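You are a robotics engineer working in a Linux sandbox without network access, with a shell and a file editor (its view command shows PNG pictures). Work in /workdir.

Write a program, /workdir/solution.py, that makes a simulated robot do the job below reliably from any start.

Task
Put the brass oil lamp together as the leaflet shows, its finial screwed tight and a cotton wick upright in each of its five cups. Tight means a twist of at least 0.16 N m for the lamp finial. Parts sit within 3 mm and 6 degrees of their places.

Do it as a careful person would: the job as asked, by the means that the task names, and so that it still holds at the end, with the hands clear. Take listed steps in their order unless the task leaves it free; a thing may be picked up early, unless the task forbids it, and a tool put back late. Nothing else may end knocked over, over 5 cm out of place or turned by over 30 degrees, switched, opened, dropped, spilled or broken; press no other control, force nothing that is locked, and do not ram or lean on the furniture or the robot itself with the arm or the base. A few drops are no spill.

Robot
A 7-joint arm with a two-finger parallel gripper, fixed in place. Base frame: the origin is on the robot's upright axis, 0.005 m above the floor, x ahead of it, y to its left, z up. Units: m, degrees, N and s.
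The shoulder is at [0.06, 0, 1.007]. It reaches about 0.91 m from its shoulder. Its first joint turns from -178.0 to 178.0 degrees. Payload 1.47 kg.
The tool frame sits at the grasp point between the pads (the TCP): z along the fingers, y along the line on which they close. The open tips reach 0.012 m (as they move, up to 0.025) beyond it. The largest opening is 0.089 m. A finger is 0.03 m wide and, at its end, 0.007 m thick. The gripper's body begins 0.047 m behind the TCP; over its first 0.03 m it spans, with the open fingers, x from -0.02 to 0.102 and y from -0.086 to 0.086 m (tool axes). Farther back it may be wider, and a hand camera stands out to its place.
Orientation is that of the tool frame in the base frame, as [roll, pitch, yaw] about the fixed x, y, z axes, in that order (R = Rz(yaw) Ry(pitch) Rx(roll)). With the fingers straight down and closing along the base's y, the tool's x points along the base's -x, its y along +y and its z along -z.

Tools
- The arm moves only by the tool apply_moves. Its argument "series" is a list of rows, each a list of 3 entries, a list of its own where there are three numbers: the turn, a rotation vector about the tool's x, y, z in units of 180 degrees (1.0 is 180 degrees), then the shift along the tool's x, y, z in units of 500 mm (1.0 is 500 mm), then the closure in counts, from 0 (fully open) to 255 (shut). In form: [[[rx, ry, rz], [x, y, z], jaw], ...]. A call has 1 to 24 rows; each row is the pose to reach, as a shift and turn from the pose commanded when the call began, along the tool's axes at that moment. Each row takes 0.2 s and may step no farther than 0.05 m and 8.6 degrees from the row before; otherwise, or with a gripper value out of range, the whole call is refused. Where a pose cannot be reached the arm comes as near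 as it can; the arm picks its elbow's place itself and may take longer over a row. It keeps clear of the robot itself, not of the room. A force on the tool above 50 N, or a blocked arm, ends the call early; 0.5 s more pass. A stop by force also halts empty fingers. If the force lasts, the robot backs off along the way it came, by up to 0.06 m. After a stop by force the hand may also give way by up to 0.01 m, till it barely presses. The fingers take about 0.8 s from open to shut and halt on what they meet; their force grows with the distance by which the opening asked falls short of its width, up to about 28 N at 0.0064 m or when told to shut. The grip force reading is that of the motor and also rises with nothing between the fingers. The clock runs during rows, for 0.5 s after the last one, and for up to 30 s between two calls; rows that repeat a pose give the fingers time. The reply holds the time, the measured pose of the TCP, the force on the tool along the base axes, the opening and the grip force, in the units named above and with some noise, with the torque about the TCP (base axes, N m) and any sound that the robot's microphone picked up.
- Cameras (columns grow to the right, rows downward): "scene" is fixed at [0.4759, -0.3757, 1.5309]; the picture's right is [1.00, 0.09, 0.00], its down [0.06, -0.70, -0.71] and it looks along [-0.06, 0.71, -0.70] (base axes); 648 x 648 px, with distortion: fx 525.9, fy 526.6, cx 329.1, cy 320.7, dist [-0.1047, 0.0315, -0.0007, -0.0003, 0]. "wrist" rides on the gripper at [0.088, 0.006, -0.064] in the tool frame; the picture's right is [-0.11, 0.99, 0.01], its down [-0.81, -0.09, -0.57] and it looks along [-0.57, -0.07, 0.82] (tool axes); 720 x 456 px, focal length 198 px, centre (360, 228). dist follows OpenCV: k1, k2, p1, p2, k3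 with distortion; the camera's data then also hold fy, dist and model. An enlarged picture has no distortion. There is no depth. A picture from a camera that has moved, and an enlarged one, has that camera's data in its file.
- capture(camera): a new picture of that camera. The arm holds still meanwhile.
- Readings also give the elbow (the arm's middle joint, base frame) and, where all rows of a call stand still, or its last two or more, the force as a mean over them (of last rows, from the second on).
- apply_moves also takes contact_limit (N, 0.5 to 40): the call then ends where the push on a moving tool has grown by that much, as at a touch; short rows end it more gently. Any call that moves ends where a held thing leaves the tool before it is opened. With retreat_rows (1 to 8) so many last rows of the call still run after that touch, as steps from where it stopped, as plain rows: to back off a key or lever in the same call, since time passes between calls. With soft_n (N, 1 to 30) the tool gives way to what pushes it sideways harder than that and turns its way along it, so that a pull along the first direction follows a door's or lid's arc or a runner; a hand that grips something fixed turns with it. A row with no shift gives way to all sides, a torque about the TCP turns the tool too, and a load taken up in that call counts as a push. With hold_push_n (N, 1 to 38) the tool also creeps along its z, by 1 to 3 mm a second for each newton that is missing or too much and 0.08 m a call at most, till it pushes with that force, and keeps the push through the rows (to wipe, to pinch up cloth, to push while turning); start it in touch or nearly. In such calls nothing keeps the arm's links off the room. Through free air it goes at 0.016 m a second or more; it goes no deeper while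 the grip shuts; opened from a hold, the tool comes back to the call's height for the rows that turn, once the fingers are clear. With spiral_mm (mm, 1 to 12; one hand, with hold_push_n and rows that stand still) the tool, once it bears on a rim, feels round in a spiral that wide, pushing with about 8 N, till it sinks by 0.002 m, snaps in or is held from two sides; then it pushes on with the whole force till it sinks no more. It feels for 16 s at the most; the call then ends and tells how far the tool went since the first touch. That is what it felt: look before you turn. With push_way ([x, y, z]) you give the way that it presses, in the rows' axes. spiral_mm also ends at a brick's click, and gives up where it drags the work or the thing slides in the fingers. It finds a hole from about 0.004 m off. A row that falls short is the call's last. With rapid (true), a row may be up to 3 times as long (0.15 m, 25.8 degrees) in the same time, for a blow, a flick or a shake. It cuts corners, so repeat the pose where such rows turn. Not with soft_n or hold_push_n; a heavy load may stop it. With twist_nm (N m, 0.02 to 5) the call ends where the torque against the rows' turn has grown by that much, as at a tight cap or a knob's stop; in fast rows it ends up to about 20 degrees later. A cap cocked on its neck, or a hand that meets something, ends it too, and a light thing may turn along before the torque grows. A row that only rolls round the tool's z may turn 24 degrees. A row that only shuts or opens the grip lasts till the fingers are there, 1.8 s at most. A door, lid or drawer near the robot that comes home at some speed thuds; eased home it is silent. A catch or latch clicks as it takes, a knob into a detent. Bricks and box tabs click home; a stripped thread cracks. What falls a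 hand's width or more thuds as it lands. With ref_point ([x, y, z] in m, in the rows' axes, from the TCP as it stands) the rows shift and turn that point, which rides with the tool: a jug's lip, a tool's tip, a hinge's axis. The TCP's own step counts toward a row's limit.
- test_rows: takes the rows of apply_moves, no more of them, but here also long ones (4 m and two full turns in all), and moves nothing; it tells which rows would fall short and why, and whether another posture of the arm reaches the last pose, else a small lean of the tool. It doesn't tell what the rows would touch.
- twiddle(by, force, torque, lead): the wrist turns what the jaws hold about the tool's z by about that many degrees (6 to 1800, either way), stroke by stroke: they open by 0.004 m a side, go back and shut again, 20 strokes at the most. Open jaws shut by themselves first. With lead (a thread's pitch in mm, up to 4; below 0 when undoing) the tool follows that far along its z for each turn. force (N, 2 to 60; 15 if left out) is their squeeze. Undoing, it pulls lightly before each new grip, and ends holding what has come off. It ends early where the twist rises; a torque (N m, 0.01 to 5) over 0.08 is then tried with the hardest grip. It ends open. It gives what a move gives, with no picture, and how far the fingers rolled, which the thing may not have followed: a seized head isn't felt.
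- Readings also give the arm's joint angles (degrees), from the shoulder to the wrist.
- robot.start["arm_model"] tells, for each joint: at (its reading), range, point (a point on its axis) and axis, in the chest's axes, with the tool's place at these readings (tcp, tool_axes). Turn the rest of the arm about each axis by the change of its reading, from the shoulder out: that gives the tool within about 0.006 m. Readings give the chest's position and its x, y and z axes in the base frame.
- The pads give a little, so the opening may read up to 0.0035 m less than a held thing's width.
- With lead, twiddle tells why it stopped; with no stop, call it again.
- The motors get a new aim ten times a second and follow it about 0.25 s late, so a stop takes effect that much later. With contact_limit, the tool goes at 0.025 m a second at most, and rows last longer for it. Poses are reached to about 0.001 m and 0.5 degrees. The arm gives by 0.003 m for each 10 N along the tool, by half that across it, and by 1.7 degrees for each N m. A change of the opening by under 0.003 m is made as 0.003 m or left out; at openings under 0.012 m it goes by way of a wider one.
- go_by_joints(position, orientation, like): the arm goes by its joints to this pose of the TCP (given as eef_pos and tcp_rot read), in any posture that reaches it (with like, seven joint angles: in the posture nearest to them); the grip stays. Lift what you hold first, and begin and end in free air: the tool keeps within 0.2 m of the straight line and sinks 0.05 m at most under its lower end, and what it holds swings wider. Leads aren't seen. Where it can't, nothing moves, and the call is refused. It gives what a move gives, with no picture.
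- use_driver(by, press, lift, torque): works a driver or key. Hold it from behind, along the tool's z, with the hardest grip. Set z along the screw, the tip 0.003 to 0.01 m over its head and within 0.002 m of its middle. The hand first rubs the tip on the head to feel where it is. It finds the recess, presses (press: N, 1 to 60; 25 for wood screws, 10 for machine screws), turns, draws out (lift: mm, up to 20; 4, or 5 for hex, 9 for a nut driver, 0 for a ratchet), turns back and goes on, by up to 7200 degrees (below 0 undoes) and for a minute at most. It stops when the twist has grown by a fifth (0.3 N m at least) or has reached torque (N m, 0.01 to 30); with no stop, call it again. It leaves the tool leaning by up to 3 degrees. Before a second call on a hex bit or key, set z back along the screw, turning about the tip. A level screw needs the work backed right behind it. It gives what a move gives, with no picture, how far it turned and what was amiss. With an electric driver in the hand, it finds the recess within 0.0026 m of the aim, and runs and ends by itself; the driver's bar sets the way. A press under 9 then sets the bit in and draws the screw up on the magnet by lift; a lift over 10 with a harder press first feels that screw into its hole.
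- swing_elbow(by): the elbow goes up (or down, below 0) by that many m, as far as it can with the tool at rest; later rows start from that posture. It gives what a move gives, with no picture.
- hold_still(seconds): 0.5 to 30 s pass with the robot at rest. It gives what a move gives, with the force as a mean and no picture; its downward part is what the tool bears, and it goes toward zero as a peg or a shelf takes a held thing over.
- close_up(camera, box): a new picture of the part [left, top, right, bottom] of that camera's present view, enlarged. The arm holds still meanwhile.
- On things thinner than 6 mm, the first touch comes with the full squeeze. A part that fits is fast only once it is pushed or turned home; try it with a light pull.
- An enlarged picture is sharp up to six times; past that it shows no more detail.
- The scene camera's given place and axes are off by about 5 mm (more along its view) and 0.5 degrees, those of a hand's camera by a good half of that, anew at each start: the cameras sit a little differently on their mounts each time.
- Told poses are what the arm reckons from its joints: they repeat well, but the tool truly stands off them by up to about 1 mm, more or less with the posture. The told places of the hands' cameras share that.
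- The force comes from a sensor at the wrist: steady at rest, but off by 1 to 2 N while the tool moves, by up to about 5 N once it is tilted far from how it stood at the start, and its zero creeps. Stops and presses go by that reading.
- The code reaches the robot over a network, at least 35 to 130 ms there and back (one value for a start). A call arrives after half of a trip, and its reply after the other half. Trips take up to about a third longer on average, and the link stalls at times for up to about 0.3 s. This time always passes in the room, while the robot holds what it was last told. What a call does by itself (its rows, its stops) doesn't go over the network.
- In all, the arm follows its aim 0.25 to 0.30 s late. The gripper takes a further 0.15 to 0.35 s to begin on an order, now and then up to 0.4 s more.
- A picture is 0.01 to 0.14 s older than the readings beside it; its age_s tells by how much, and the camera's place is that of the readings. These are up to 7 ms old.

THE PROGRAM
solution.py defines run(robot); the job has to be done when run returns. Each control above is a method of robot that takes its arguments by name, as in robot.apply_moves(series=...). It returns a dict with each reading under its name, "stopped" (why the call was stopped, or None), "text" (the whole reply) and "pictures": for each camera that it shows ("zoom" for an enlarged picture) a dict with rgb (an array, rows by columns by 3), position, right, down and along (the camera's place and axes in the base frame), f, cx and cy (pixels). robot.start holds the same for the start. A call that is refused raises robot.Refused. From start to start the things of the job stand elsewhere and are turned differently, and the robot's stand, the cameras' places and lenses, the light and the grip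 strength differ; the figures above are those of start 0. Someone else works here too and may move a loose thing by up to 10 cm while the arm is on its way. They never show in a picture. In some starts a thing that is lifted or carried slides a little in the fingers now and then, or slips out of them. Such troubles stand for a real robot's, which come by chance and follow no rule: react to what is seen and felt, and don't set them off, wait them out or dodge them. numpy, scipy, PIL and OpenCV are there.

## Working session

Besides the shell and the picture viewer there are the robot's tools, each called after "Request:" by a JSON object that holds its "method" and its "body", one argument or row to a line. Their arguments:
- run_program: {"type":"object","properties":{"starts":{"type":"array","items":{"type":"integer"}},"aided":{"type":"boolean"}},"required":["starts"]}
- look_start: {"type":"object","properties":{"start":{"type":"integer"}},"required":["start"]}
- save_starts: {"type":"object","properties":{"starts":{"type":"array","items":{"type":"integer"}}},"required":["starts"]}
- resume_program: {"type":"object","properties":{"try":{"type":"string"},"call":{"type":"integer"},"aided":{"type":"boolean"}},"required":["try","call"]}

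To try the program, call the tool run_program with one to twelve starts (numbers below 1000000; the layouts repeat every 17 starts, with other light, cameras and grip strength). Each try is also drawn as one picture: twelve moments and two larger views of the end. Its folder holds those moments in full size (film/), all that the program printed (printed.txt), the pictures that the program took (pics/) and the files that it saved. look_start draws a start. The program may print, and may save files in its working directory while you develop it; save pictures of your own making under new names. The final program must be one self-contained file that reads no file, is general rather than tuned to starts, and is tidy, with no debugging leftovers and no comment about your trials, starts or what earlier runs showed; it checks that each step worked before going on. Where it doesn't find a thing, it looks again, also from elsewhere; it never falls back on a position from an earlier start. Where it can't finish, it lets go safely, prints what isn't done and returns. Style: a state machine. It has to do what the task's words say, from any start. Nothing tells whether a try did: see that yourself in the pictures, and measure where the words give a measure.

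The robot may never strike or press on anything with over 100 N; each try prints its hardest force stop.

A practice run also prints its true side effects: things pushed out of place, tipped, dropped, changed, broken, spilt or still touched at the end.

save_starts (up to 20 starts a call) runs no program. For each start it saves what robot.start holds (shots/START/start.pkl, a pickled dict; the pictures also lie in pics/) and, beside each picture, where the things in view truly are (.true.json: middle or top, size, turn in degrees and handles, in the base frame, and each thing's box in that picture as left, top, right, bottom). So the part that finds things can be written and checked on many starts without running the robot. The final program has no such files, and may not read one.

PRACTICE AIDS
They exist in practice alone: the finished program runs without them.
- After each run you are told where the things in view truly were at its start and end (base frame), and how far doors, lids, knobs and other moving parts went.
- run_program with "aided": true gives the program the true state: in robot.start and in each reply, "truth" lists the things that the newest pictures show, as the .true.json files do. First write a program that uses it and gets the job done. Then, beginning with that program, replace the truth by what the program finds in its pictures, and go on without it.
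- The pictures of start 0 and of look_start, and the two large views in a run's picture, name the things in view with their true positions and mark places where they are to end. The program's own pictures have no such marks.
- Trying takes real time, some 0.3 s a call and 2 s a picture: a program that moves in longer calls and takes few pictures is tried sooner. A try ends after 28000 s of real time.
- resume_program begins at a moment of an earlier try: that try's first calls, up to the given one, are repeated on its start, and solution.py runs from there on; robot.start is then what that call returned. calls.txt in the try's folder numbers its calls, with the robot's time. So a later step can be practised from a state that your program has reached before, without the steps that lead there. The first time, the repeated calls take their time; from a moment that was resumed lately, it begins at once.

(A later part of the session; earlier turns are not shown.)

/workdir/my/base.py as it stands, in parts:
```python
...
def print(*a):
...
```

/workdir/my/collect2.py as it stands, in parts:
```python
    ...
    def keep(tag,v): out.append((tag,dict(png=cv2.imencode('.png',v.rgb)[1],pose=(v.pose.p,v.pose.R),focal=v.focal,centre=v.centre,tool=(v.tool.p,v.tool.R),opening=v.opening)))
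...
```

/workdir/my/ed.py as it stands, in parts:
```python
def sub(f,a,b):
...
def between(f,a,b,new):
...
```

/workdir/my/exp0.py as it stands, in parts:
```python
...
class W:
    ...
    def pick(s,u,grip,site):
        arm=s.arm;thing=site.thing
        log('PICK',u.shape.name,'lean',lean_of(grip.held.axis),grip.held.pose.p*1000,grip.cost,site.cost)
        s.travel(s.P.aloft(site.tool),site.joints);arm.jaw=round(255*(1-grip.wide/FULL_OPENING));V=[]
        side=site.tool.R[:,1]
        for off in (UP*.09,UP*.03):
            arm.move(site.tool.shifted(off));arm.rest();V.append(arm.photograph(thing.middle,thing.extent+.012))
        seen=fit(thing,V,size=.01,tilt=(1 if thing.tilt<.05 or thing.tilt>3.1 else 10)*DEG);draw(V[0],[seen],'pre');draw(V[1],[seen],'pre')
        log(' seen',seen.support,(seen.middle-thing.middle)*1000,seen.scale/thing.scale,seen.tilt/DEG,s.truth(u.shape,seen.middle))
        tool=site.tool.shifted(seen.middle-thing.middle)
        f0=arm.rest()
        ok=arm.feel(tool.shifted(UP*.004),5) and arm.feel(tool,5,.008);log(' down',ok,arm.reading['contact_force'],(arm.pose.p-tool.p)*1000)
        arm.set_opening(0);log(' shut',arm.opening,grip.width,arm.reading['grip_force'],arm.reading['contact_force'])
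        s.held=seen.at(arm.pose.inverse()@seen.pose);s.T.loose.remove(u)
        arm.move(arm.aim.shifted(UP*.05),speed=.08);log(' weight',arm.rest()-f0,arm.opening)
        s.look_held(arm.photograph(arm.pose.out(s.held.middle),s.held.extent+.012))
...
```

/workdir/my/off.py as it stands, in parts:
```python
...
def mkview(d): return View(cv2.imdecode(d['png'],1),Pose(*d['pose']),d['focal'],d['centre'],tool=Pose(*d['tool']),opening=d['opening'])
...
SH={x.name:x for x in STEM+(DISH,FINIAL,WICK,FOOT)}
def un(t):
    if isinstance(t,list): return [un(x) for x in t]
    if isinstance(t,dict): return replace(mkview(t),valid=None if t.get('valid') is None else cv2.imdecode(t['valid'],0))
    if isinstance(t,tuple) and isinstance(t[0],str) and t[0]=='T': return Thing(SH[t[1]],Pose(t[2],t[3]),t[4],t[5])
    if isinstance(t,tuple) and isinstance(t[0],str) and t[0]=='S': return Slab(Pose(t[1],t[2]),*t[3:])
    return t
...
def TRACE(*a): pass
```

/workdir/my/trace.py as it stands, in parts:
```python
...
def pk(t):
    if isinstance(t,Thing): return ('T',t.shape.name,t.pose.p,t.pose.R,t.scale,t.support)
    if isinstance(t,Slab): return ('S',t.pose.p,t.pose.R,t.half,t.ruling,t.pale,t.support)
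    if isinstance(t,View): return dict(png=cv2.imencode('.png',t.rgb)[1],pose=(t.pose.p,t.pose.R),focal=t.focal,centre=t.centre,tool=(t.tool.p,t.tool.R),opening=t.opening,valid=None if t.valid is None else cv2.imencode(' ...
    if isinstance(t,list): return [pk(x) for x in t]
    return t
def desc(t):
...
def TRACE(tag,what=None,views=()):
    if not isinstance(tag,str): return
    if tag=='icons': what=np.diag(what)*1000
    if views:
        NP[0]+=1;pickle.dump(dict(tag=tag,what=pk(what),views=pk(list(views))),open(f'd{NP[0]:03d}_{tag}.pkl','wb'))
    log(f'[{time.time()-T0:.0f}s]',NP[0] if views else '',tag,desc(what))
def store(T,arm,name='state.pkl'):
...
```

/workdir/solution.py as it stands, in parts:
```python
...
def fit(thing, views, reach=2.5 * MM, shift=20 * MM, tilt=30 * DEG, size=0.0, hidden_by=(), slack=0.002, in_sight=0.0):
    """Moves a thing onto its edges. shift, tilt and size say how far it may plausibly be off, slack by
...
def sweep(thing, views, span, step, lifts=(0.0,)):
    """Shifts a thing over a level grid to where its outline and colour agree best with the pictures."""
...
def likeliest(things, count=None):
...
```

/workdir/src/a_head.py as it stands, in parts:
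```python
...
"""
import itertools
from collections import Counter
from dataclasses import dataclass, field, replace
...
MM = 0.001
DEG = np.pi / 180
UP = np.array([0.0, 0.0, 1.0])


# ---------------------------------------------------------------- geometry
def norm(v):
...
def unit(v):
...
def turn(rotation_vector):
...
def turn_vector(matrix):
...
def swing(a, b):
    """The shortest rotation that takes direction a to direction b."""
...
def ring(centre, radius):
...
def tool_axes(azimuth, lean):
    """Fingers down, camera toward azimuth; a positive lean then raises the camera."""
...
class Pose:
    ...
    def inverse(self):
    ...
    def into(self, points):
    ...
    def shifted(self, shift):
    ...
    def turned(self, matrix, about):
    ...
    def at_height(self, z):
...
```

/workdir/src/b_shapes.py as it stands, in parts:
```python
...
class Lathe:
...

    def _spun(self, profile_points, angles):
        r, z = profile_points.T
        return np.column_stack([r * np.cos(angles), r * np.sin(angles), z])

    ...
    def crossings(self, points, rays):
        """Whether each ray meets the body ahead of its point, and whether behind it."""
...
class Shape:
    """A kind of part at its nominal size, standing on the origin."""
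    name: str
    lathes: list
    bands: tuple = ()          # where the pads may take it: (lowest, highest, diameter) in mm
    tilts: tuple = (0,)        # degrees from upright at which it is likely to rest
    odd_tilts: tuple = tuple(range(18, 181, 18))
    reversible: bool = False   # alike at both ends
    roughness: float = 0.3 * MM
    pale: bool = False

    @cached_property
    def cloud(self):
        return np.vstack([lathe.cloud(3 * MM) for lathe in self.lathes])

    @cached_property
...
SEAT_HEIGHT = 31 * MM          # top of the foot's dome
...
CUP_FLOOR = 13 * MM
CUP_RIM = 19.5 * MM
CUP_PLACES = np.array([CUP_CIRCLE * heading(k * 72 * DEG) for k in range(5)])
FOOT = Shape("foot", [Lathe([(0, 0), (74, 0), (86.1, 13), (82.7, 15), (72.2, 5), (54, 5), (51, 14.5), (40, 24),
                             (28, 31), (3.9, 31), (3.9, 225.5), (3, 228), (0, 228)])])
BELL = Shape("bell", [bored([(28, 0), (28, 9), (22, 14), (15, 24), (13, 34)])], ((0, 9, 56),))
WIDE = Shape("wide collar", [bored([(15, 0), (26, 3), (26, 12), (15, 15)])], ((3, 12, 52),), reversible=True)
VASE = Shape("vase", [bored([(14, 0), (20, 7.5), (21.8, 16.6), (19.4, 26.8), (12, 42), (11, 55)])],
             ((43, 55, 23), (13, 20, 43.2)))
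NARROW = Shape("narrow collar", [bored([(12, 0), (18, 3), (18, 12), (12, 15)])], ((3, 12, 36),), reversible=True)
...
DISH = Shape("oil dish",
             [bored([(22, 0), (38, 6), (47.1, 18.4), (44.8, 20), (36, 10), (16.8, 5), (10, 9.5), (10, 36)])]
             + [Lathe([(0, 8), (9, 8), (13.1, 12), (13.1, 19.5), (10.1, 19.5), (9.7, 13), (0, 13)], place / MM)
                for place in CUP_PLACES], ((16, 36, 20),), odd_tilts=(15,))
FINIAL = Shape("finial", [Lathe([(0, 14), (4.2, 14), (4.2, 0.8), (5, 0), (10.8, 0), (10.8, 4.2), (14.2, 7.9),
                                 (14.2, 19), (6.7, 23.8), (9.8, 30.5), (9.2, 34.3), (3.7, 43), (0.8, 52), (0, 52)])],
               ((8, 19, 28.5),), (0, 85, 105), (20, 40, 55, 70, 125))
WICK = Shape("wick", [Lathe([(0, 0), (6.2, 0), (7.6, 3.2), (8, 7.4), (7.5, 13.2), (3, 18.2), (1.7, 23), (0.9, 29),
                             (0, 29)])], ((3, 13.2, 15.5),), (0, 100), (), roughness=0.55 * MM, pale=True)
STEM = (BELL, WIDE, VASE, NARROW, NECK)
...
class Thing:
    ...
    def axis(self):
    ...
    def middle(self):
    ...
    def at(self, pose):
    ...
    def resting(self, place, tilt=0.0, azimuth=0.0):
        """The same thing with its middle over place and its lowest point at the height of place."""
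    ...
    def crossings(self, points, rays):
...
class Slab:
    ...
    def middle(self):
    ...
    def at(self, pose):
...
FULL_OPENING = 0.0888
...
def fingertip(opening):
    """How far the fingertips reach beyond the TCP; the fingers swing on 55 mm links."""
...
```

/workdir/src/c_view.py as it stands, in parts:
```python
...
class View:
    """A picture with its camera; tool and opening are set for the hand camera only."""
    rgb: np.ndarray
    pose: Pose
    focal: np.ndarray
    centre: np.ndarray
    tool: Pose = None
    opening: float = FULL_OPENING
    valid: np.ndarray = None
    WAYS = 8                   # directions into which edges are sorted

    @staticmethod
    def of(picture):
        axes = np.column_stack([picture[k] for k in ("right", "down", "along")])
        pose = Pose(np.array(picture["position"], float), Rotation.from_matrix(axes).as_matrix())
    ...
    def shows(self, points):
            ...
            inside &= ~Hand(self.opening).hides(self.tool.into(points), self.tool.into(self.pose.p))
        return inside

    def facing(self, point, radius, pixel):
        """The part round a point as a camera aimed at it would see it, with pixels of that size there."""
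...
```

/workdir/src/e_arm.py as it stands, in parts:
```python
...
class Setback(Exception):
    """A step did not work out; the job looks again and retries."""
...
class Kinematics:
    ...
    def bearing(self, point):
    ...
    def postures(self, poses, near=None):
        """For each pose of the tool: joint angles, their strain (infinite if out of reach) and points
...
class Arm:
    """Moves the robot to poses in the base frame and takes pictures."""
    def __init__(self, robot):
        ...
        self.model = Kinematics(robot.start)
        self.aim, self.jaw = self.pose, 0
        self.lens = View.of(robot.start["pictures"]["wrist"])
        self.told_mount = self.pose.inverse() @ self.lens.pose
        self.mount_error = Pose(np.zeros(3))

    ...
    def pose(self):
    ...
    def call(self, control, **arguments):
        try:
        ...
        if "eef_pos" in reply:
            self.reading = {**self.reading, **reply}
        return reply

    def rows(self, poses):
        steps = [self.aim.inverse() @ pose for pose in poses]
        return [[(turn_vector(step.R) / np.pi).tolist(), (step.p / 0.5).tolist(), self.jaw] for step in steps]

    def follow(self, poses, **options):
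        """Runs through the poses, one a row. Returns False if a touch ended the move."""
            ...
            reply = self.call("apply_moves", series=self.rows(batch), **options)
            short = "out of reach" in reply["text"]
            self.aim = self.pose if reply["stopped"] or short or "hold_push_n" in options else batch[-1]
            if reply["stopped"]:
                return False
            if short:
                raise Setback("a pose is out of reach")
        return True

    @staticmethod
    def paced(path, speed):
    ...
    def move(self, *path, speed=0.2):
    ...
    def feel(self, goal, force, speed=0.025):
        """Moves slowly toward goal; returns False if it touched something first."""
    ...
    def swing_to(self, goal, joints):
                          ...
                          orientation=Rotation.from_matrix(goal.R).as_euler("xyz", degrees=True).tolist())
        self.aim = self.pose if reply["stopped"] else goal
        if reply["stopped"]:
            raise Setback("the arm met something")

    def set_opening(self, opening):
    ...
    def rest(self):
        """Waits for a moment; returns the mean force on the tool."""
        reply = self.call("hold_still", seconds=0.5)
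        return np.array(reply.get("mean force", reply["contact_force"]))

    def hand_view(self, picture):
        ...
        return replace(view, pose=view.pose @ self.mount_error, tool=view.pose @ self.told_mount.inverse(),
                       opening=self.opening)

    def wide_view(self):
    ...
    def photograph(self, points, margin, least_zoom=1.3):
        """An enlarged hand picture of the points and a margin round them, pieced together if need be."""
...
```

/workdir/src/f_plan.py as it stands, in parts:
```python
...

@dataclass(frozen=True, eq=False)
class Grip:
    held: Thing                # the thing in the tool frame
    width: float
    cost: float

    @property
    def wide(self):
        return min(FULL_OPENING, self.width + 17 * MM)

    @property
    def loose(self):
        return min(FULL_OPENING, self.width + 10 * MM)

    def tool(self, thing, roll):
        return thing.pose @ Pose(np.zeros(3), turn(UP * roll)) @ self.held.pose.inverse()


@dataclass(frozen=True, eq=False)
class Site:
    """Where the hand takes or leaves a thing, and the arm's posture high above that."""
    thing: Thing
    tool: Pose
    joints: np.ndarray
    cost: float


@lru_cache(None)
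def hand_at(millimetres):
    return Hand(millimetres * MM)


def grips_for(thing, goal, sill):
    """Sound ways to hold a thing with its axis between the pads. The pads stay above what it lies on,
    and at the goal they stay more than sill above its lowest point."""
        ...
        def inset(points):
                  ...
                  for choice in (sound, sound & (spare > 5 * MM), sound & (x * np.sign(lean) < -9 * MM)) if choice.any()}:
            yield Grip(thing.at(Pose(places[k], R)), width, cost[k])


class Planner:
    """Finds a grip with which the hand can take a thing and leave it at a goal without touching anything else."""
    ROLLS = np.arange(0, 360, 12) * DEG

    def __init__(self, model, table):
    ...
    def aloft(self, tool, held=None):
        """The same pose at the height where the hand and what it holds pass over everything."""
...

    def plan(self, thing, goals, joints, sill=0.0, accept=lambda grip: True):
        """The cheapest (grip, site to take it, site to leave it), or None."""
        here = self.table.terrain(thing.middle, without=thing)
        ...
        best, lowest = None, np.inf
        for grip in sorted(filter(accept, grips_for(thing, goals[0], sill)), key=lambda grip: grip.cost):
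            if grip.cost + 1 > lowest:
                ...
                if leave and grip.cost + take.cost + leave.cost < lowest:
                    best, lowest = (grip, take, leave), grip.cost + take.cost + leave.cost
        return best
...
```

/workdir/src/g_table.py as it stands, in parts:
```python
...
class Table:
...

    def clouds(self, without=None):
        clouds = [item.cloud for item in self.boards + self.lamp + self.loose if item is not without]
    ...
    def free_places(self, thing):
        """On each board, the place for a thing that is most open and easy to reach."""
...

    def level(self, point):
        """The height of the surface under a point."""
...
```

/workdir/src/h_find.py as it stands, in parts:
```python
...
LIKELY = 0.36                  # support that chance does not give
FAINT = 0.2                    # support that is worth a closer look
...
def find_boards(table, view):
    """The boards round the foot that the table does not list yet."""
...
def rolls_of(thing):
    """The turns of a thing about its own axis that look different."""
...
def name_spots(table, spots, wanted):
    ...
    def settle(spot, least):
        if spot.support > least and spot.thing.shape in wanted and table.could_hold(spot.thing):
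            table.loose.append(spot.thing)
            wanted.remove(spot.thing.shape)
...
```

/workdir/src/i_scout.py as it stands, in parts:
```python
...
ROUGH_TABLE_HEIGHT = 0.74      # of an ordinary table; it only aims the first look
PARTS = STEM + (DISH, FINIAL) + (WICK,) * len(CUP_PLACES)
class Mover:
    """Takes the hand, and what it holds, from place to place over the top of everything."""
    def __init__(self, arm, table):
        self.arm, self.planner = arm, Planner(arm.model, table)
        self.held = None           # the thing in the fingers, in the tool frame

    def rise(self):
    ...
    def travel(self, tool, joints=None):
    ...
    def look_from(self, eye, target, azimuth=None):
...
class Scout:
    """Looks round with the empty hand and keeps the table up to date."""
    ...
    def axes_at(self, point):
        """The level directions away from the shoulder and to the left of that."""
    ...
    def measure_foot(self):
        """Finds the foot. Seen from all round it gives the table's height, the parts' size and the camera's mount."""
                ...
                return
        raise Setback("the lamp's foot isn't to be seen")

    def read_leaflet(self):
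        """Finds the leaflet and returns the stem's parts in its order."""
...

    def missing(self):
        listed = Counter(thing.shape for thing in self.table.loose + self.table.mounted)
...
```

View /tmp/a.jpg

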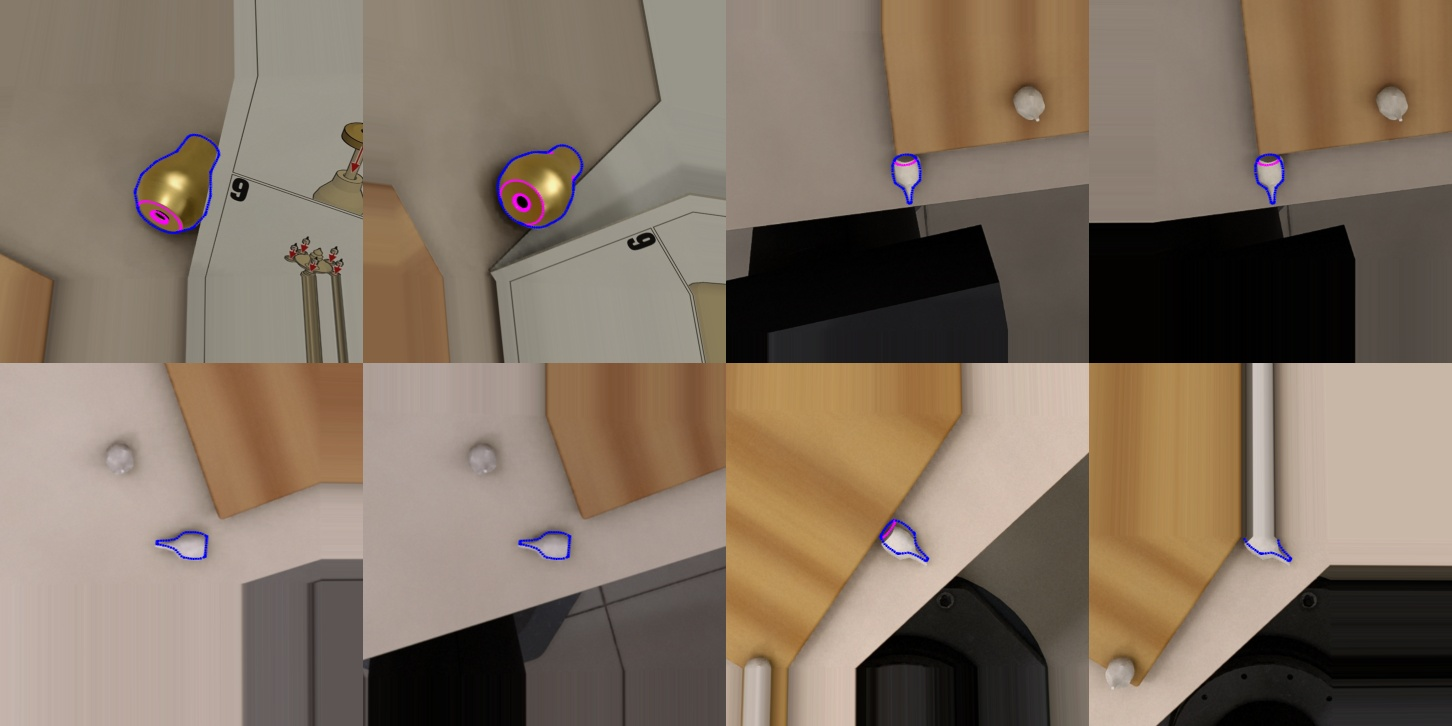

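```bash
cd /workdir && grep -h -E "seen|held|tip|feel|weight" runs/015_start1/log.txt | cut -c1-170 | head -50; cat runs/021_start1/log.txt | cut -c1-900 | tail -8; ls runs/021_start1 runs/022_start1; nproc
```

```text
 seen 0.8033382103379465 [-1.12  0.24 -0.48] 0.9979142815496241 0.04393396839548849 (array([ 1.12, -0.24,  0.48]), 0)
 weight [-0.04  0.   -4.43] 0.0574
 held 0.78 [-0.66  0.5   0.87] y -0.1 lean -40.2 -0.0 (array([ 1.94, -1.62,  0.34]), 0)
 tip 0.5948634125317054 [-1.17  0.03 -0.66]
 held 0.63 [ 0.43  0.5  -0.4 ] y 0.4 lean -39.3 0.6 (array([ 1.13, 80.29,  0.43]), 0)
 held 0.62 [-0.1  -0.1   0.16] y 0.3 lean -39.5 0.8 (array([ 1.21,  0.2 , -0.02]), 0)
 feel True 8.0 8.0 [ 0.14 -0.04  0.06] [0.03, -0.04, 0.01] (array([-0.43, -0.23,  0.38]), 0)
 feel True 197.7 197.7 [ 0.17 -0.09  0.22] [0.05, -0.06, -0.01] (array([-0.43, -0.23,  0.38]), 0)
 feel True 204.2 203.3 [0.27 0.32 0.89] [-0.01, -0.08, 0.02] (array([-0.43, -0.23,  0.38]), 0)
 seen 0.840783314357788 [ 0.69  0.7  -0.46] 1.0007226211116595 0.41216348673501674 (array([-0.69, -0.7 ,  0.46]), 0)
 weight [-0.12 -0.02 -2.66] 0.0532
 held 0.81 [-0.86  0.06  0.73] y -0.1 lean -49.5 -0.2 (array([-1.72,  0.2 ,  0.43]), 0)
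 tip 0.7431873804323494 [ 0.58 -0.42  0.11]
 held 0.75 [-0.72  0.06  0.62] y -0.1 lean -49.1 -0.1 (array([-49.94, -63.78,   0.15]), 0)
 held 0.8 [ 0.04 -0.04  0.  ] y -0.1 lean -49.2 -0.2 (array([-2.5 ,  1.53, -0.15]), 0)
 feel False 8.0 1.5 [ 1.1  -0.62  1.38] [0.0, -0.06, -0.02] (array([-0.43, -0.23,  0.38]), 0)
 seen 0.7458128791750377 [ 0.59 -0.07 -0.39] 0.9967572256657071 0.14730109673320055 (array([-0.59,  0.07,  0.39]), 0)
 weight [-0.38 -0.13 -4.41] 0.0239
 held 0.85 [-0.21  0.07  0.6 ] y -0.1 lean -49.6 0.1 (array([-0.85, -0.01, -0.23]), 0)
 tip 0.6585324901982672 [ 0.49 -0.42  0.26]
 held 0.82 [-0.37  0.17  1.  ] y 0.0 lean -50.9 1.0 (array([-48.83, -63.92,   1.25]), 0)
 held 0.84 [ 0.05  0.01 -0.1 ] y 0.1 lean -51.2 1.0 (array([-1.98,  1.06,  1.13]), 0)
 feel True 8.0 7.5 [-0.17  0.01 -0.08] [0.09, -0.01, 0.05] (array([-0.43, -0.23,  0.38]), 0)
 feel False 147.2 59.0 [ 1.04 -2.18 -0.62] [0.02, 0.01, -0.01] (array([-0.43, -0.23,  0.38]), 0)
 seen 0.8567553925751592 [ 0.33  0.91 -0.33] 1.001716175985258 0.3603553203807838 (array([-0.33, -0.91,  0.33]), 0)
 weight [-0.12  0.09 -1.13] 0.0365
 held 0.84 [-0.09  0.06  0.42] y -0.1 lean -39.3 -0.0 (array([-0.57, -1.  ,  0.55]), 0)
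 tip 0.7652644239954932 [0.58 0.6  0.04]
 held 0.69 [-0.47  0.03  0.95] y -0.1 lean -40.4 -0.2 (array([-34.23, -72.3 ,   1.1 ]), 0)
 held 0.73 [-0.01 -0.05 -0.35] y -0.1 lean -39.3 0.2 (array([-2.42,  0.64,  0.49]), 0)
 feel True 8.0 7.9 [ 0.01 -0.13 -0.21] [0.06, 0.02, 0.01] (array([-0.43,  0.77,  0.38]), 0)
 feel True 90.5 90.3 [-0.15 -0.03  0.  ] [0.06, -0.01, 0.01] (array([-0.43,  0.77,  0.38]), 0)
 feel True 97.0 96.8 [ 2.36 -0.18  0.56] [0.03, -0.08, 0.0] (array([-0.43,  0.77,  0.38]), 0)
 seen 0.8471031600665831 [ 0.43  0.55 -0.52] 0.9975782050338617 0.05920039862192066 (array([-0.43, -0.55,  0.52]), 0)
 weight [-0.18  0.16 -1.01] 0.0285
 held 0.82 [-0.62 -0.2   0.79] y -0.2 lean -40.4 -0.1 (array([-1.57, -0.34,  0.11]), 0)
 tip 0.7075548137514862 [ 0.09  0.53 -0.02]
 held 0.71 [-0.53  0.03  0.42] y -0.2 lean -40.2 0.1 (array([-76.78, -23.8 ,   0.63]), 0)
 held 0.73 [ 0.06  0.   -0.01] y -0.2 lean -40.4 0.2 (array([-0.97,  1.35,  0.86]), 0)
 feel False 8.0 1.6 [ 0.37 -1.1   0.87] [0.02, -0.05, 0.03] (array([-0.43,  0.77,  0.38]), 0)
 seen 0.5942636201294024 [0.2  1.01 0.44] 0.9986948365719548 0.13549685023195532 (array([-0.2 , -1.01, -0.44]), 0)
 weight [ 0.38 -0.23 -2.8 ] 0.0201
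 held 0.54 [ 0.03 -0.23  0.37] y -0.1 lean -0.4 -0.1 (array([-0.09, -1.04, -0.02]), 0)
 tip 0.2748858407524647 [0.63 0.6  0.7 ]
 held 0.61 [-0.03  0.09  0.22] y -0.0 lean -0.5 0.2 (array([-75.95, -25.77,   0.14]), 0)
 held 0.61 [-0.06 -0.02  0.05] y -0.0 lean -0.4 -0.0 (array([ 0.23, -0.53, -0.11]), 0)
 feel True 8.0 8.1 [-0.2  -0.26 -0.08] [0.07, -0.03, 0.0] (array([-0.43,  0.77,  0.38]), 0)
 feel True 44.1 44.0 [-0.2  -0.12  0.2 ] [0.06, -0.03, 0.01] (array([-0.43,  0.77,  0.38]), 0)
 feel True 50.6 50.1 [-0.15 -0.11  0.07] [0.05, -0.03, 0.01] (array([-0.43,  0.77,  0.38]), 0)
runs/021_start1:
calls.txt
film
film.png
log.txt
printed.txt
solution.py

runs/022_start1:
calls.txt
d001.jpg
d001.pkl
d002.jpg
d002.pkl
d003.jpg
d003.pkl
d004.jpg
d004.pkl
d005.jpg
d005.pkl
d006.jpg
d006.pkl
d007.jpg
d007.pkl
film
film.png
log.txt
pics
printed.txt
solution.py
2
```

```bash
cd /workdir && cat > /tmp/e.py <<'E'
exec(open('/workdir/my/ed.py').read())
sub('a_head.py','import itertools\n','import copy\nimport itertools\n')
sub('a_head.py','UP = np.array([0.0, 0.0, 1.0])\n','UP = np.array([0.0, 0.0, 1.0])\nLEVEL = np.array([1.0, 1.0, 0.0])\n')
sub('b_shapes.py','''    def _spun(self''','''    def placed(self, offset):
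        lathe = copy.copy(self)
        lathe.offset = offset
        return lathe

    def _spun(self''')
sub('b_shapes.py','''    reversible: bool = False ''','''    lying: float = 90          # its tilt when it lies on its side
    reversible: bool = False ''')
sub('b_shapes.py','((0, 9, 56),))','((0, 9, 56),), lying=121)')
sub('b_shapes.py','(13, 20, 43.2)))','(13, 20, 43.2)), lying=105)')
sub('b_shapes.py','(0, 100), (), roughness','(0, 100), (), 97, roughness')
sub('c_view.py','''tool and opening are set for the hand camera only."""''','''tool, opening and held (in the tool frame) are set for the hand camera only."""''')
sub('c_view.py','''    valid: np.ndarray = None
''','''    held: Thing = None
    valid: np.ndarray = None
''')
sub('c_view.py','''        return inside

''','''        if self.held is not None:
            inside &= ~self.held.at(self.tool @ self.held.pose).crossings(points, unit(self.pose.p - points))[0]
        return inside

    def from_tool(self):
        """The same view in the tool frame, for measuring what the hand holds."""
        return replace(self, pose=self.tool.inverse() @ self.pose, tool=Pose(np.zeros(3)), held=None)

''')
sub('e_arm.py','''        self.aim, self.jaw = self.pose, 0
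''','''        self.aim, self.jaw = self.pose, 0
        self.held = None           # the thing in the fingers, in the tool frame
''')
sub('e_arm.py','opening=self.opening)','opening=self.opening, held=self.held)')
sub('e_arm.py','''            self.reading = {**self.reading, **reply}
        return reply
''','''            self.reading = {**self.reading, **reply}
        if reply.get("stopped"):
            self.aim = self.pose
            if "left the tool" in reply["stopped"]:
                self.held = None
                raise Setback("a part slipped out of the fingers")
        return reply
''')
between('e_arm.py','''            short = "out of reach"''','''        return True''','''            if reply["stopped"]:
                return False
            if "out of reach" in reply["text"]:
                self.aim = self.pose
                raise Setback("a pose is out of reach")
            self.aim = batch[-1]
''')
sub('e_arm.py','''        self.aim = self.pose if reply["stopped"] else goal
        if reply["stopped"]:
            raise Setback("the arm met something")
''','''        if reply["stopped"]:
            raise Setback("the arm met something")
        self.aim = goal
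''')
s=open('/workdir/src/i_scout.py').read().replace("        self.held = None           # the thing in the fingers, in the tool frame\n","").replace('self.held','self.arm.held')
open('/workdir/src/i_scout.py','w').write(s)
sub('f_plan.py','''            yield Grip(thing.at(Pose(places[k], R)), width, cost[k])
''','''            yield Grip(thing.at(Pose(places[k], R)), width, cost[k])
    if thing.shape in STEM and min(np.sin(thing.tilt), np.sin(goal.tilt)) > 0.7:
        for side, depth in itertools.product((1, -1), (2 * MM, 7 * MM)):
            by_its_ends = Pose(np.array([0, side * thing.height / 2, fingertip(thing.height) - depth]),
                               turn([side * np.pi / 2, 0, 0]))
            yield Grip(thing.at(by_its_ends), thing.height, 2 + MM / depth)
''')
sub('f_plan.py',', sill=0.0, accept=lambda grip: True)',', sill=0.0)')
sub('f_plan.py','filter(accept, grips_for(thing, goals[0], sill))','grips_for(thing, goals[0], sill)')
sub('f_plan.py','''"""The cheapest (grip, site to take it, site to leave it), or None."""''','''"""The cheapest errand that brings a thing to one of the goals, or None."""''')
sub('f_plan.py','= (grip, take, leave), grip','= Errand(thing, grip, take, leave), grip')
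sub('f_plan.py','''@lru_cache(None)
def hand_at''','''@dataclass(frozen=True, eq=False)
class Errand:
    thing: Thing
    grip: Grip
    take: Site
    leave: Site


@lru_cache(None)
def hand_at''')
sub('g_table.py','''    def clouds(self''','''    @property
    def stack(self):
        """The foot and the brass parts on it, from the bottom up."""
        return [thing for thing in self.lamp if thing.shape is not WICK]

    @property
    def seat(self):
        """Where the next brass part belongs."""
        below = self.stack[-1]
        return Pose(below.pose.p + UP * (SEAT_HEIGHT * self.scale if below is self.foot else below.height))

    @property
    def whole_lamp(self):
        """The stack as one thing."""
        lathes = [lathe.placed(self.foot.pose.into(thing.pose.out(lathe.offset * self.scale)) / self.scale)
                  for thing in self.stack for lathe in thing.shape.lathes]
        return replace(self.foot, shape=Shape("lamp", lathes))

    @property
    def cups(self):
        """The floors of the mounted dish's cups."""
        return [floor for thing in self.stack if thing.shape is DISH
                for floor in thing.pose.out((CUP_PLACES + UP * CUP_FLOOR) * self.scale)]

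    def mount(self, thing):
        self.mounted.append(thing.at(self.foot.pose.inverse() @ thing.pose))

    def clouds(self''')
between('g_table.py','    def level(self, point)',None,'''    def grounded(self, thing):
        """The thing set exactly onto what it rests on, if it was seen nearly so."""
        if np.sin(thing.tilt) < 2.5 * DEG * thing.roughness / Shape.roughness:
            thing = thing.at(thing.pose.turned(swing(thing.axis, UP * thing.axis[2]), thing.middle))
        floor = np.max([np.full(len(thing.cloud), self.z)]
                       + [board.middle[2] * (board.inset(thing.cloud) > 2 * MM) for board in self.boards], 0)
        gap = (thing.cloud[:, 2] - floor).min()
        return thing.at(thing.pose.shifted(-UP * gap)) if abs(gap) < 4 * MM else thing


''')
sub('h_find.py','table.loose.append(spot.thing)','table.loose.append(table.grounded(spot.thing))')
sub('i_scout.py','''    def missing(self):''','''    def inspect_lamp(self):
        """Measures the lamp's place anew, even if it was moved; returns views of it from two sides."""
        table, views = self.table, []
        out, left = self.axes_at(table.foot.middle)
        for side in sorted((left, -left), key=lambda side: -side @ self.arm.pose.p):
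            self.mover.look_from(table.foot.pose.p + 0.42 * UP + 0.22 * side - 0.03 * out, table.foot.middle)
            lamp = table.whole_lamp
            view = self.arm.photograph(lamp.cloud[::50], 0.015, least_zoom=4)
            if fit(lamp, [view], shift=0.02 * LEVEL, tilt=0).support < LIKELY:
                lamp = sweep(lamp, [self.arm.wide_view()], 0.12, 3 * MM)
                view = self.arm.photograph(lamp.cloud[::50], 0.015, least_zoom=4)
            views.append(view)
            lamp = fit(lamp, views, 4 * MM, shift=0.02 * LEVEL, tilt=0)
            if lamp.support > LIKELY:
                table.foot = table.foot.at(lamp.pose)
        TRACE("lamp", table.lamp + [replace(table.foot, support=lamp.support)], views)
        return views

    def missing(self):''')
sub('../my/trace.py',"opening=t.opening,","opening=t.opening,held=pk(t.held),")
sub('../my/off.py',"replace(mkview(t),valid","replace(mkview(t),held=un(t.get('held')),valid")
sub('../my/off.py',"def un(t):","SH['lamp']=FOOT\ndef un(t):")
E
python3 /tmp/e.py
cat > src/j_skills.py <<'E'
# ---------------------------------------------------------------- the hand's work

THREAD_PITCH = 1.25            # mm, that of an M8 rod
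TIGHTENING_TWIST = 0.25        # N m


class Fitter:
    """Takes things and puts them where they belong."""

    def __init__(self, mover, table):
        self.mover, self.arm, self.planner, self.table = mover, mover.arm, mover.planner, table

    def close_look(self, thing):
        self.arm.rest()
        return self.arm.photograph(thing.middle, thing.extent + 15 * MM)

    def take(self, errand):
        """Checks from close by that the thing is still there, grips it and lifts it."""
        arm, grip, site = self.arm, errand.grip, errand.take
        self.mover.travel(self.planner.aloft(site.tool), site.joints)
        arm.set_opening(grip.wide)
        arm.move(site.tool.shifted(UP * 0.07))
        view = self.close_look(site.thing)
        standing = np.sin(site.thing.tilt) < DEG
        seen = fit(site.thing, [view], 5 * MM, shift=(0.01, 0.01, MM), tilt=0 if standing else (0.05, 0.05, 0.3),
                   hidden_by=[other for other in self.table.loose if other is not errand.thing], in_sight=0.3)
        TRACE("seen", [site.thing, seen], [view])
        if seen.support < LIKELY:
            raise Setback(f"the {seen.shape.name} isn't where it was")
        spin = 0 if standing else np.angle(complex(*seen.axis[:2]) / complex(*site.thing.axis[:2])) * np.sin(seen.tilt)
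        tool = site.tool.turned(turn(UP * spin), site.thing.middle).shifted(seen.middle - site.thing.middle)
        if not (arm.feel(tool.shifted(UP * 4 * MM), 4) and arm.feel(tool, 4, 0.008)):
            TRACE("touch", ((arm.pose.p - tool.p) * 1000, arm.reading["contact_force"]))
            if arm.pose.p[2] > tool.p[2] + 2 * MM:
                raise Setback(f"something is in the way of the {seen.shape.name}")
            arm.move(arm.aim.shifted(UP * 0.7 * MM))
        arm.set_opening(0)
        TRACE("shut", (round(1000 * (arm.opening - grip.width), 1), arm.reading["grip_force"], arm.reading["contact_force"]))
        if abs(arm.opening - grip.width) > 3 * MM:
            arm.set_opening(grip.wide)
            raise Setback(f"the fingers missed the {seen.shape.name}")
        held = arm.pose.inverse() @ seen.pose
        askew = swing(held.R[:, 2], grip.held.axis if grip.by_its_ends else held.R[:, 2] * [1, 0, 1])
        held = held.turned(askew, arm.pose.into(seen.middle))
        arm.held = seen.at(held.shifted((grip.held.pose.p - held.p) * [0, 1, 0]))
        self.table.loose.remove(errand.thing)
        arm.move(arm.aim.shifted(UP * 0.05), speed=0.08)

    def measure_held(self, views):
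        """Finds how the thing sits in the fingers now; it may have slid or swivelled."""
        held, views = self.arm.held, [view.from_tool() for view in views]
        leeway = (1.5 if held.pale else 5) * MM
        guesses = [held]
        for _ in range(2):
            seen = likeliest(fit(guess, views, 3 * MM, shift=(leeway, MM, leeway), tilt=(DEG, 10 * DEG, DEG))
                             for guess in guesses)
            TRACE("held", [held, seen], views)
            if seen.support > 0.75 * held.support:
                break
            guesses = [held.at(held.pose.turned(turn([0, swivel, 0]), UP * 0.02).shifted(-slide * self.arm.pose.R[2]))
                       for swivel in np.arange(-30, 31, 15) * DEG for slide in np.arange(0, 13, 4) * MM]
        if seen.support > FAINT:
            self.arm.held = seen

    def vantages(self, above, target):
        """Two poses, one on each side of above, from which the camera sees the most of the lamp round target."""
        arm, cloud = self.arm, self.table.whole_lamp.cloud
        cloud = cloud[np.argsort(norm(cloud - target))[:150]]
        side = unit(above.R[:, 1] * LEVEL)
        for sign in (1, -1):
            tools = [above.shifted(sign * aside * side + back * np.cross(UP, side))
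                     for aside in (0.04, 0.07, 0.1) for back in np.arange(-0.09, 0.1, 0.03)]
            shown = [replace(arm.lens, pose=tool @ arm.mount, tool=tool, opening=arm.opening, held=arm.held)
                     .shows(cloud).mean() for tool in tools]
            joints, strain, _ = arm.model.postures(tools, arm.joints)
            away = norm(np.array([tool.p for tool in tools]) - above.p)
            yield tools[np.argmax(shown - 4 * away - 0.05 * strain - 0.2 * abs(joints - arm.joints).max(1))]

    def take_aim(self, site, target):
        """Goes over the lamp and measures it and the held thing in the same pictures. Returns the pose in
        which the thing stands upright on target."""
        arm, views = self.arm, []
        above = self.planner.aloft(site.tool, arm.held)
        self.mover.travel(above, site.joints)
        for tool in list(self.vantages(above, target)):
            arm.move(tool)
            arm.rest()
            views.append(arm.photograph([*ring(target - UP * 0.015, 0.025), *arm.pose.out(arm.held.cloud[::20])], 0.015))
        lamp = fit(self.table.whole_lamp, views, 3 * MM, tilt=0)
        TRACE("aim", [self.table.foot, lamp], views)
        if lamp.support < FAINT or norm(lamp.pose.p - self.table.foot.pose.p) > 6 * MM:
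            raise Setback("the lamp isn't where it was")
        self.measure_held(views)
        arm.move(above)
        return self.aligned(site, target + lamp.pose.p - self.table.foot.pose.p)

    def aligned(self, site, place):
        """The pose near the site's in which the held thing lies as it should there, with its base at place."""
        carried, across = site.tool @ self.arm.held.pose, site.tool.R[:, 1]
        swivel = turn_vector(swing(carried.R[:, 2], site.thing.axis)) @ across
        return site.tool.turned(turn(swivel * across), carried.p).shifted(place - carried.p)

    def lower(self, depth, force, speed, free):
        """Feels down by that depth and gives way to what rubs from the side; free is the force on the
        tool in free air. Returns how far short it stays."""
        arm = self.arm
        goal = arm.aim.shifted(-UP * depth)
        for _ in range(10):
            before = arm.pose.p[2]
            if arm.feel(goal, force, speed):
                return 0.0
            push = arm.rest() - free
            short = arm.pose.p[2] - goal.p[2]
            TRACE("stop", (round(depth * 1000, 1), round(short * 1000, 1), push))
            if short < 5 * MM or (norm(push[:2]) < 0.4 and before - arm.pose.p[2] < MM):
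                break
            goal = goal.shifted(0.6 * MM * unit(push * LEVEL) * (norm(push[:2]) > 0.4))
            arm.move(goal.at_height(arm.pose.p[2] + 0.5 * MM))
        return short

    def hover(self, tool, height):
        """Stops so high over a pose; returns the force on the tool there."""
        self.arm.move(tool.shifted(UP * (height + 0.02)))
        self.arm.move(tool.shifted(UP * height), speed=0.05)
        TRACE("sag", ((self.arm.pose.p - self.arm.aim.p) * 1000, turn_vector(self.arm.aim.R.T @ self.arm.pose.R) / DEG))
        return self.arm.rest()

    def let_go(self, grip):
        """Opens the fingers; returns the thing where it was left."""
        thing = self.arm.held.at(self.arm.pose @ self.arm.held.pose)
        self.arm.held = None
        self.arm.set_opening(grip.loose)
        self.arm.move(self.arm.aim.shifted(UP * 0.04), speed=0.06)
        return thing

    def thread(self, errand):
        """Slides the held part down the rod to its seat."""
        tip = self.table.foot.top
        tool = self.take_aim(errand.leave, tip)
        free = self.hover(tool, 4 * MM)
        seat = tool.p[2] - (tip[2] - errand.leave.thing.pose.p[2])
        for level, speed in ((tool.p[2] - 10 * MM, 0.008), (seat + 4 * MM, 0.025), (seat - 3 * MM, 0.006)):
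            if self.lower(self.arm.aim.p[2] - level, 5, speed, free) > 7 * MM:
                raise Setback(f"the {errand.thing.shape.name} doesn't go down the rod")
        return self.let_go(errand.grip)

    def perch(self, errand):
        """Sets the held finial on the rod's tip."""
        tool = self.take_aim(errand.leave, self.table.foot.top)
        self.lower(12 * MM, 4, 0.005, self.hover(tool, 4 * MM))
        TRACE("perch", (tool.p[2] - self.arm.pose.p[2]) * 1000)
        if tool.p[2] - self.arm.pose.p[2] < 1.5 * MM:
            raise Setback("the finial doesn't go onto the rod")
        return self.let_go(errand.grip)

    def plant(self, errand):
        """Stands the held wick in its cup."""
        tool = self.take_aim(errand.leave, errand.leave.thing.pose.p)
        if self.lower(12 * MM, 3, 0.008, self.hover(tool, 12 * MM)) > 3 * MM:
            raise Setback("the wick doesn't go into its cup")
        return self.let_go(errand.grip)

    def put_down(self, grip, site):
        """Lays the held thing on the table or a board."""
        self.mover.travel(self.planner.aloft(site.tool, self.arm.held), site.joints)
        self.measure_held([self.close_look(self.arm.held.at(self.arm.pose @ self.arm.held.pose))])
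        tool = self.aligned(site, site.thing.pose.p)
        self.hover(tool, 0.06)
        if self.arm.feel(tool.shifted(UP * 4 * MM), 4):
            self.arm.feel(tool.shifted(-UP * 2 * MM), 3, 0.006)
        return self.let_go(grip)

    def tighten(self, finial):
        """Screws the finial down from above; returns whether the twist rose to what was asked."""
        arm, views = self.arm, []
        width = 2 * finial.radius

        def over(finial, azimuth):
            return Pose(finial.pose.p + UP * (3 * MM + fingertip(width)),
                        tool_axes(arm.model.bearing(finial.middle) + azimuth, 0))

        self.mover.travel(self.planner.aloft(over(finial, 85 * DEG)))
        arm.set_opening(width + 22 * MM)
        for azimuth in (85 * DEG, 0):
            arm.move(over(finial, azimuth).shifted(UP * 0.04))
            views.append(self.close_look(finial))
        finial = fit(sweep(finial, views, 2 * MM, MM, np.arange(-12, 5) * MM), views, tilt=3 * DEG)
        TRACE("finial", finial, views)
        if finial.support < LIKELY or not arm.feel(over(finial, 0), 5):
            raise Setback("the finial isn't on the rod")
        for _ in range(5):
            reply = arm.call("twiddle", by=1800, force=15, torque=TIGHTENING_TWIST, lead=THREAD_PITCH)
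            TRACE("twiddle", (reply["stopped"], reply["text"][:200], arm.pose.p * 1000))
            arm.aim = arm.pose
            if reply["stopped"]:
                break
        arm.set_opening(width + 22 * MM)
        return "torque asked" in (reply["stopped"] or "")


E
cat > src/k_job.py <<'E'
# ---------------------------------------------------------------- the job

MOST_SETBACKS = 8              # in a row, without another part mounted


class Job:
    """The state machine. Each state is a method that returns the next state, or None at the end."""

    def __init__(self, robot):
        self.arm = Arm(robot)
        self.table = Table(Thing(FOOT, Pose(UP * ROUGH_TABLE_HEIGHT), 1.0), self.arm.model.shoulder)
        self.mover = Mover(self.arm, self.table)
        self.scout, self.fitter = Scout(self.mover, self.table), Fitter(self.mover, self.table)
        self.order = None          # all parts in the leaflet's order
        self.errand = None
        self.released = None       # the part that was last let go over the lamp
        self.tight = False
        self.setbacks = Counter()

    def run(self):
        state = self.get_bearings
        while state:
            TRACE("STATE", (state.__name__, self.arm.reading["time"]))
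            try:
                state = state()
            except Setback as setback:
                print(f"Setback: {setback}.")
                TRACE("SETBACK", setback)
                self.setbacks[len(self.table.mounted)] += 1
                state = self.recover if self.setbacks[len(self.table.mounted)] < MOST_SETBACKS else self.finish

    def get_bearings(self):
        self.scout.measure_foot()
        self.order = self.scout.read_leaflet() + list(PARTS[len(STEM):])
        return self.survey

    def survey(self):
        self.scout.find_boards()
        self.scout.survey([board.middle for board in self.table.boards], 0.3)
        TRACE("loose", self.table.loose)
        TRACE("store", self)
        return self.choose

    def choose(self):
        """Plans how to bring the next part to the lamp, or else to where it is easier to take."""
        table, plan = self.table, self.mover.planner.plan
        if len(table.mounted) == len(self.order):
            return self.finish
        shape = self.order[len(table.mounted)]
        things = sorted((thing for thing in table.loose if thing.shape is shape), key=lambda thing: -thing.tilt)
        for thing in things:
            for goals, sill in self.goals(thing):
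                self.errand = plan(thing, goals, self.arm.joints, sill)
                if self.errand:
                    TRACE("errand", self.errand)
                    return self.take
        raise Setback(f"the {shape.name} " + ("can't be gripped" if things else "isn't to be seen"))

    def goals(self, thing):
        """Where a thing may go, the best first, each with the height over its base that the pads must keep."""
        table = self.table
        if thing.shape is WICK:
            empty = [cup for cup in table.cups if all(norm(other.pose.p - cup) > 0.02 for other in table.lamp)]
            for fall in (1.5 * MM, 3.5 * MM, 5 * MM):
                yield ([thing.at(Pose(cup + UP * fall)) for cup in empty],
                       (CUP_RIM - CUP_FLOOR) * table.scale - fall - 0.5 * MM)
        else:
            yield [thing.at(table.seat)], -0.02 if thing.shape is FINIAL else 0.0
        for tilt in (0, thing.shape.lying * DEG):
            yield [thing.resting(place, tilt, self.arm.model.bearing(place) + side * 100 * DEG)
                   for place in table.free_places(thing) for side in (1, -1)], 0.0

    def take(self):
        self.fitter.take(self.errand)
        return self.deliver

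    def deliver(self):
        errand = self.errand
        if norm((errand.leave.thing.middle - self.table.foot.middle)[:2]) > self.table.foot.radius:
            thing = self.fitter.put_down(errand.grip, errand.leave)
            self.scout.survey([thing.middle], 0.2)
            self.setbacks[len(self.table.mounted)] += 1
            return self.choose
        skill = {WICK: self.fitter.plant, FINIAL: self.fitter.perch}.get(errand.thing.shape, self.fitter.thread)
        self.released = skill(errand)
        return self.tighten if errand.thing.shape is FINIAL else self.inspect

    def tighten(self):
        self.table.mount(self.released)
        try:
            self.tight = self.fitter.tighten(self.released)
            self.mover.rise()
        finally:
            self.table.mounted.pop()
        return self.inspect

    def inspect(self):
        table = self.table
        thing = self.errand.leave.thing
        thing = thing.at(Pose(thing.pose.p, swing(self.released.axis, UP) @ self.released.pose.R))
        table.mount(thing)
        views = self.scout.inspect_lamp()
        if thing.shape in (DISH, FINIAL):
            dish = table.lamp[len(STEM) + 1]
            dish = likeliest(fit(guess, views, shift=0.3 * MM, tilt=(0, 0, 0.2), hidden_by=table.lamp[7:]) for guess in rolls_of(dish))
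            TRACE("dish", dish)
            table.mounted[len(STEM)] = dish.at(table.foot.pose.inverse() @ dish.pose)
        TRACE("store", self)
        return self.choose

    def recover(self):
        if self.order is None:
            return self.get_bearings
        lost = self.arm.pose.p
        self.mover.rise()
        if self.arm.held:
            return self.deliver
        self.arm.set_opening(FULL_OPENING)
        self.scout.survey([lost], 0.22)
        TRACE("loose", self.table.loose)
        return self.survey if self.order[len(self.table.mounted)] in self.scout.missing() else self.choose

    def finish(self):
        self.mover.rise()
        print("left:", [shape.name for shape in self.order[len(self.table.mounted):]], self.tight)


def run(robot):
    Job(robot).run()
E
cat > /tmp/e.py <<'E'
exec(open('/workdir/my/ed.py').read())
sub('f_plan.py','''    @property
    def wide(self):''','''    @property
    def by_its_ends(self):
        return abs(self.held.axis[1]) > 0.5

    @property
    def wide(self):''')
sub('../my/trace.py',"    if tag=='icons'","""    if tag=='store': return store(what.table,what.arm,f'state{len(what.table.mounted)}.pkl')
    if tag=='errand':
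        e=what;a=e.grip.held.axis;what=f'{desc(e.thing)} lean {np.degrees(np.arctan2(a[0],-a[2])):.0f} at {e.grip.held.pose.p*1000} w {e.grip.width*1000:.1f} cost {e.grip.cost:.1f} {e.take.cost:.1f} {e.leave.cost:.1f} to {e.leave.thing.pose.p*1000} {np.degrees(e.take.joints).round()} {np.degrees(e.leave.joints).round()}'
    if tag=='icons'""")
sub('../my/trace.py',"tag,desc(what))","tag,desc(what[-1] if tag=='lamp' else what))")
E
python3 /tmp/e.py
cat > my/build.sh <<'E'
#!/bin/bash
cd /workdir; cat src/*.py my/trace.py "$@" > solution.py; python3 -m pyflakes solution.py 2>/dev/null | head; python3 -c "compile(open('/workdir/solution.py').read(),'s','exec')"
E
chmod +x my/build.sh; my/build.sh
```

```text
(no output)
```

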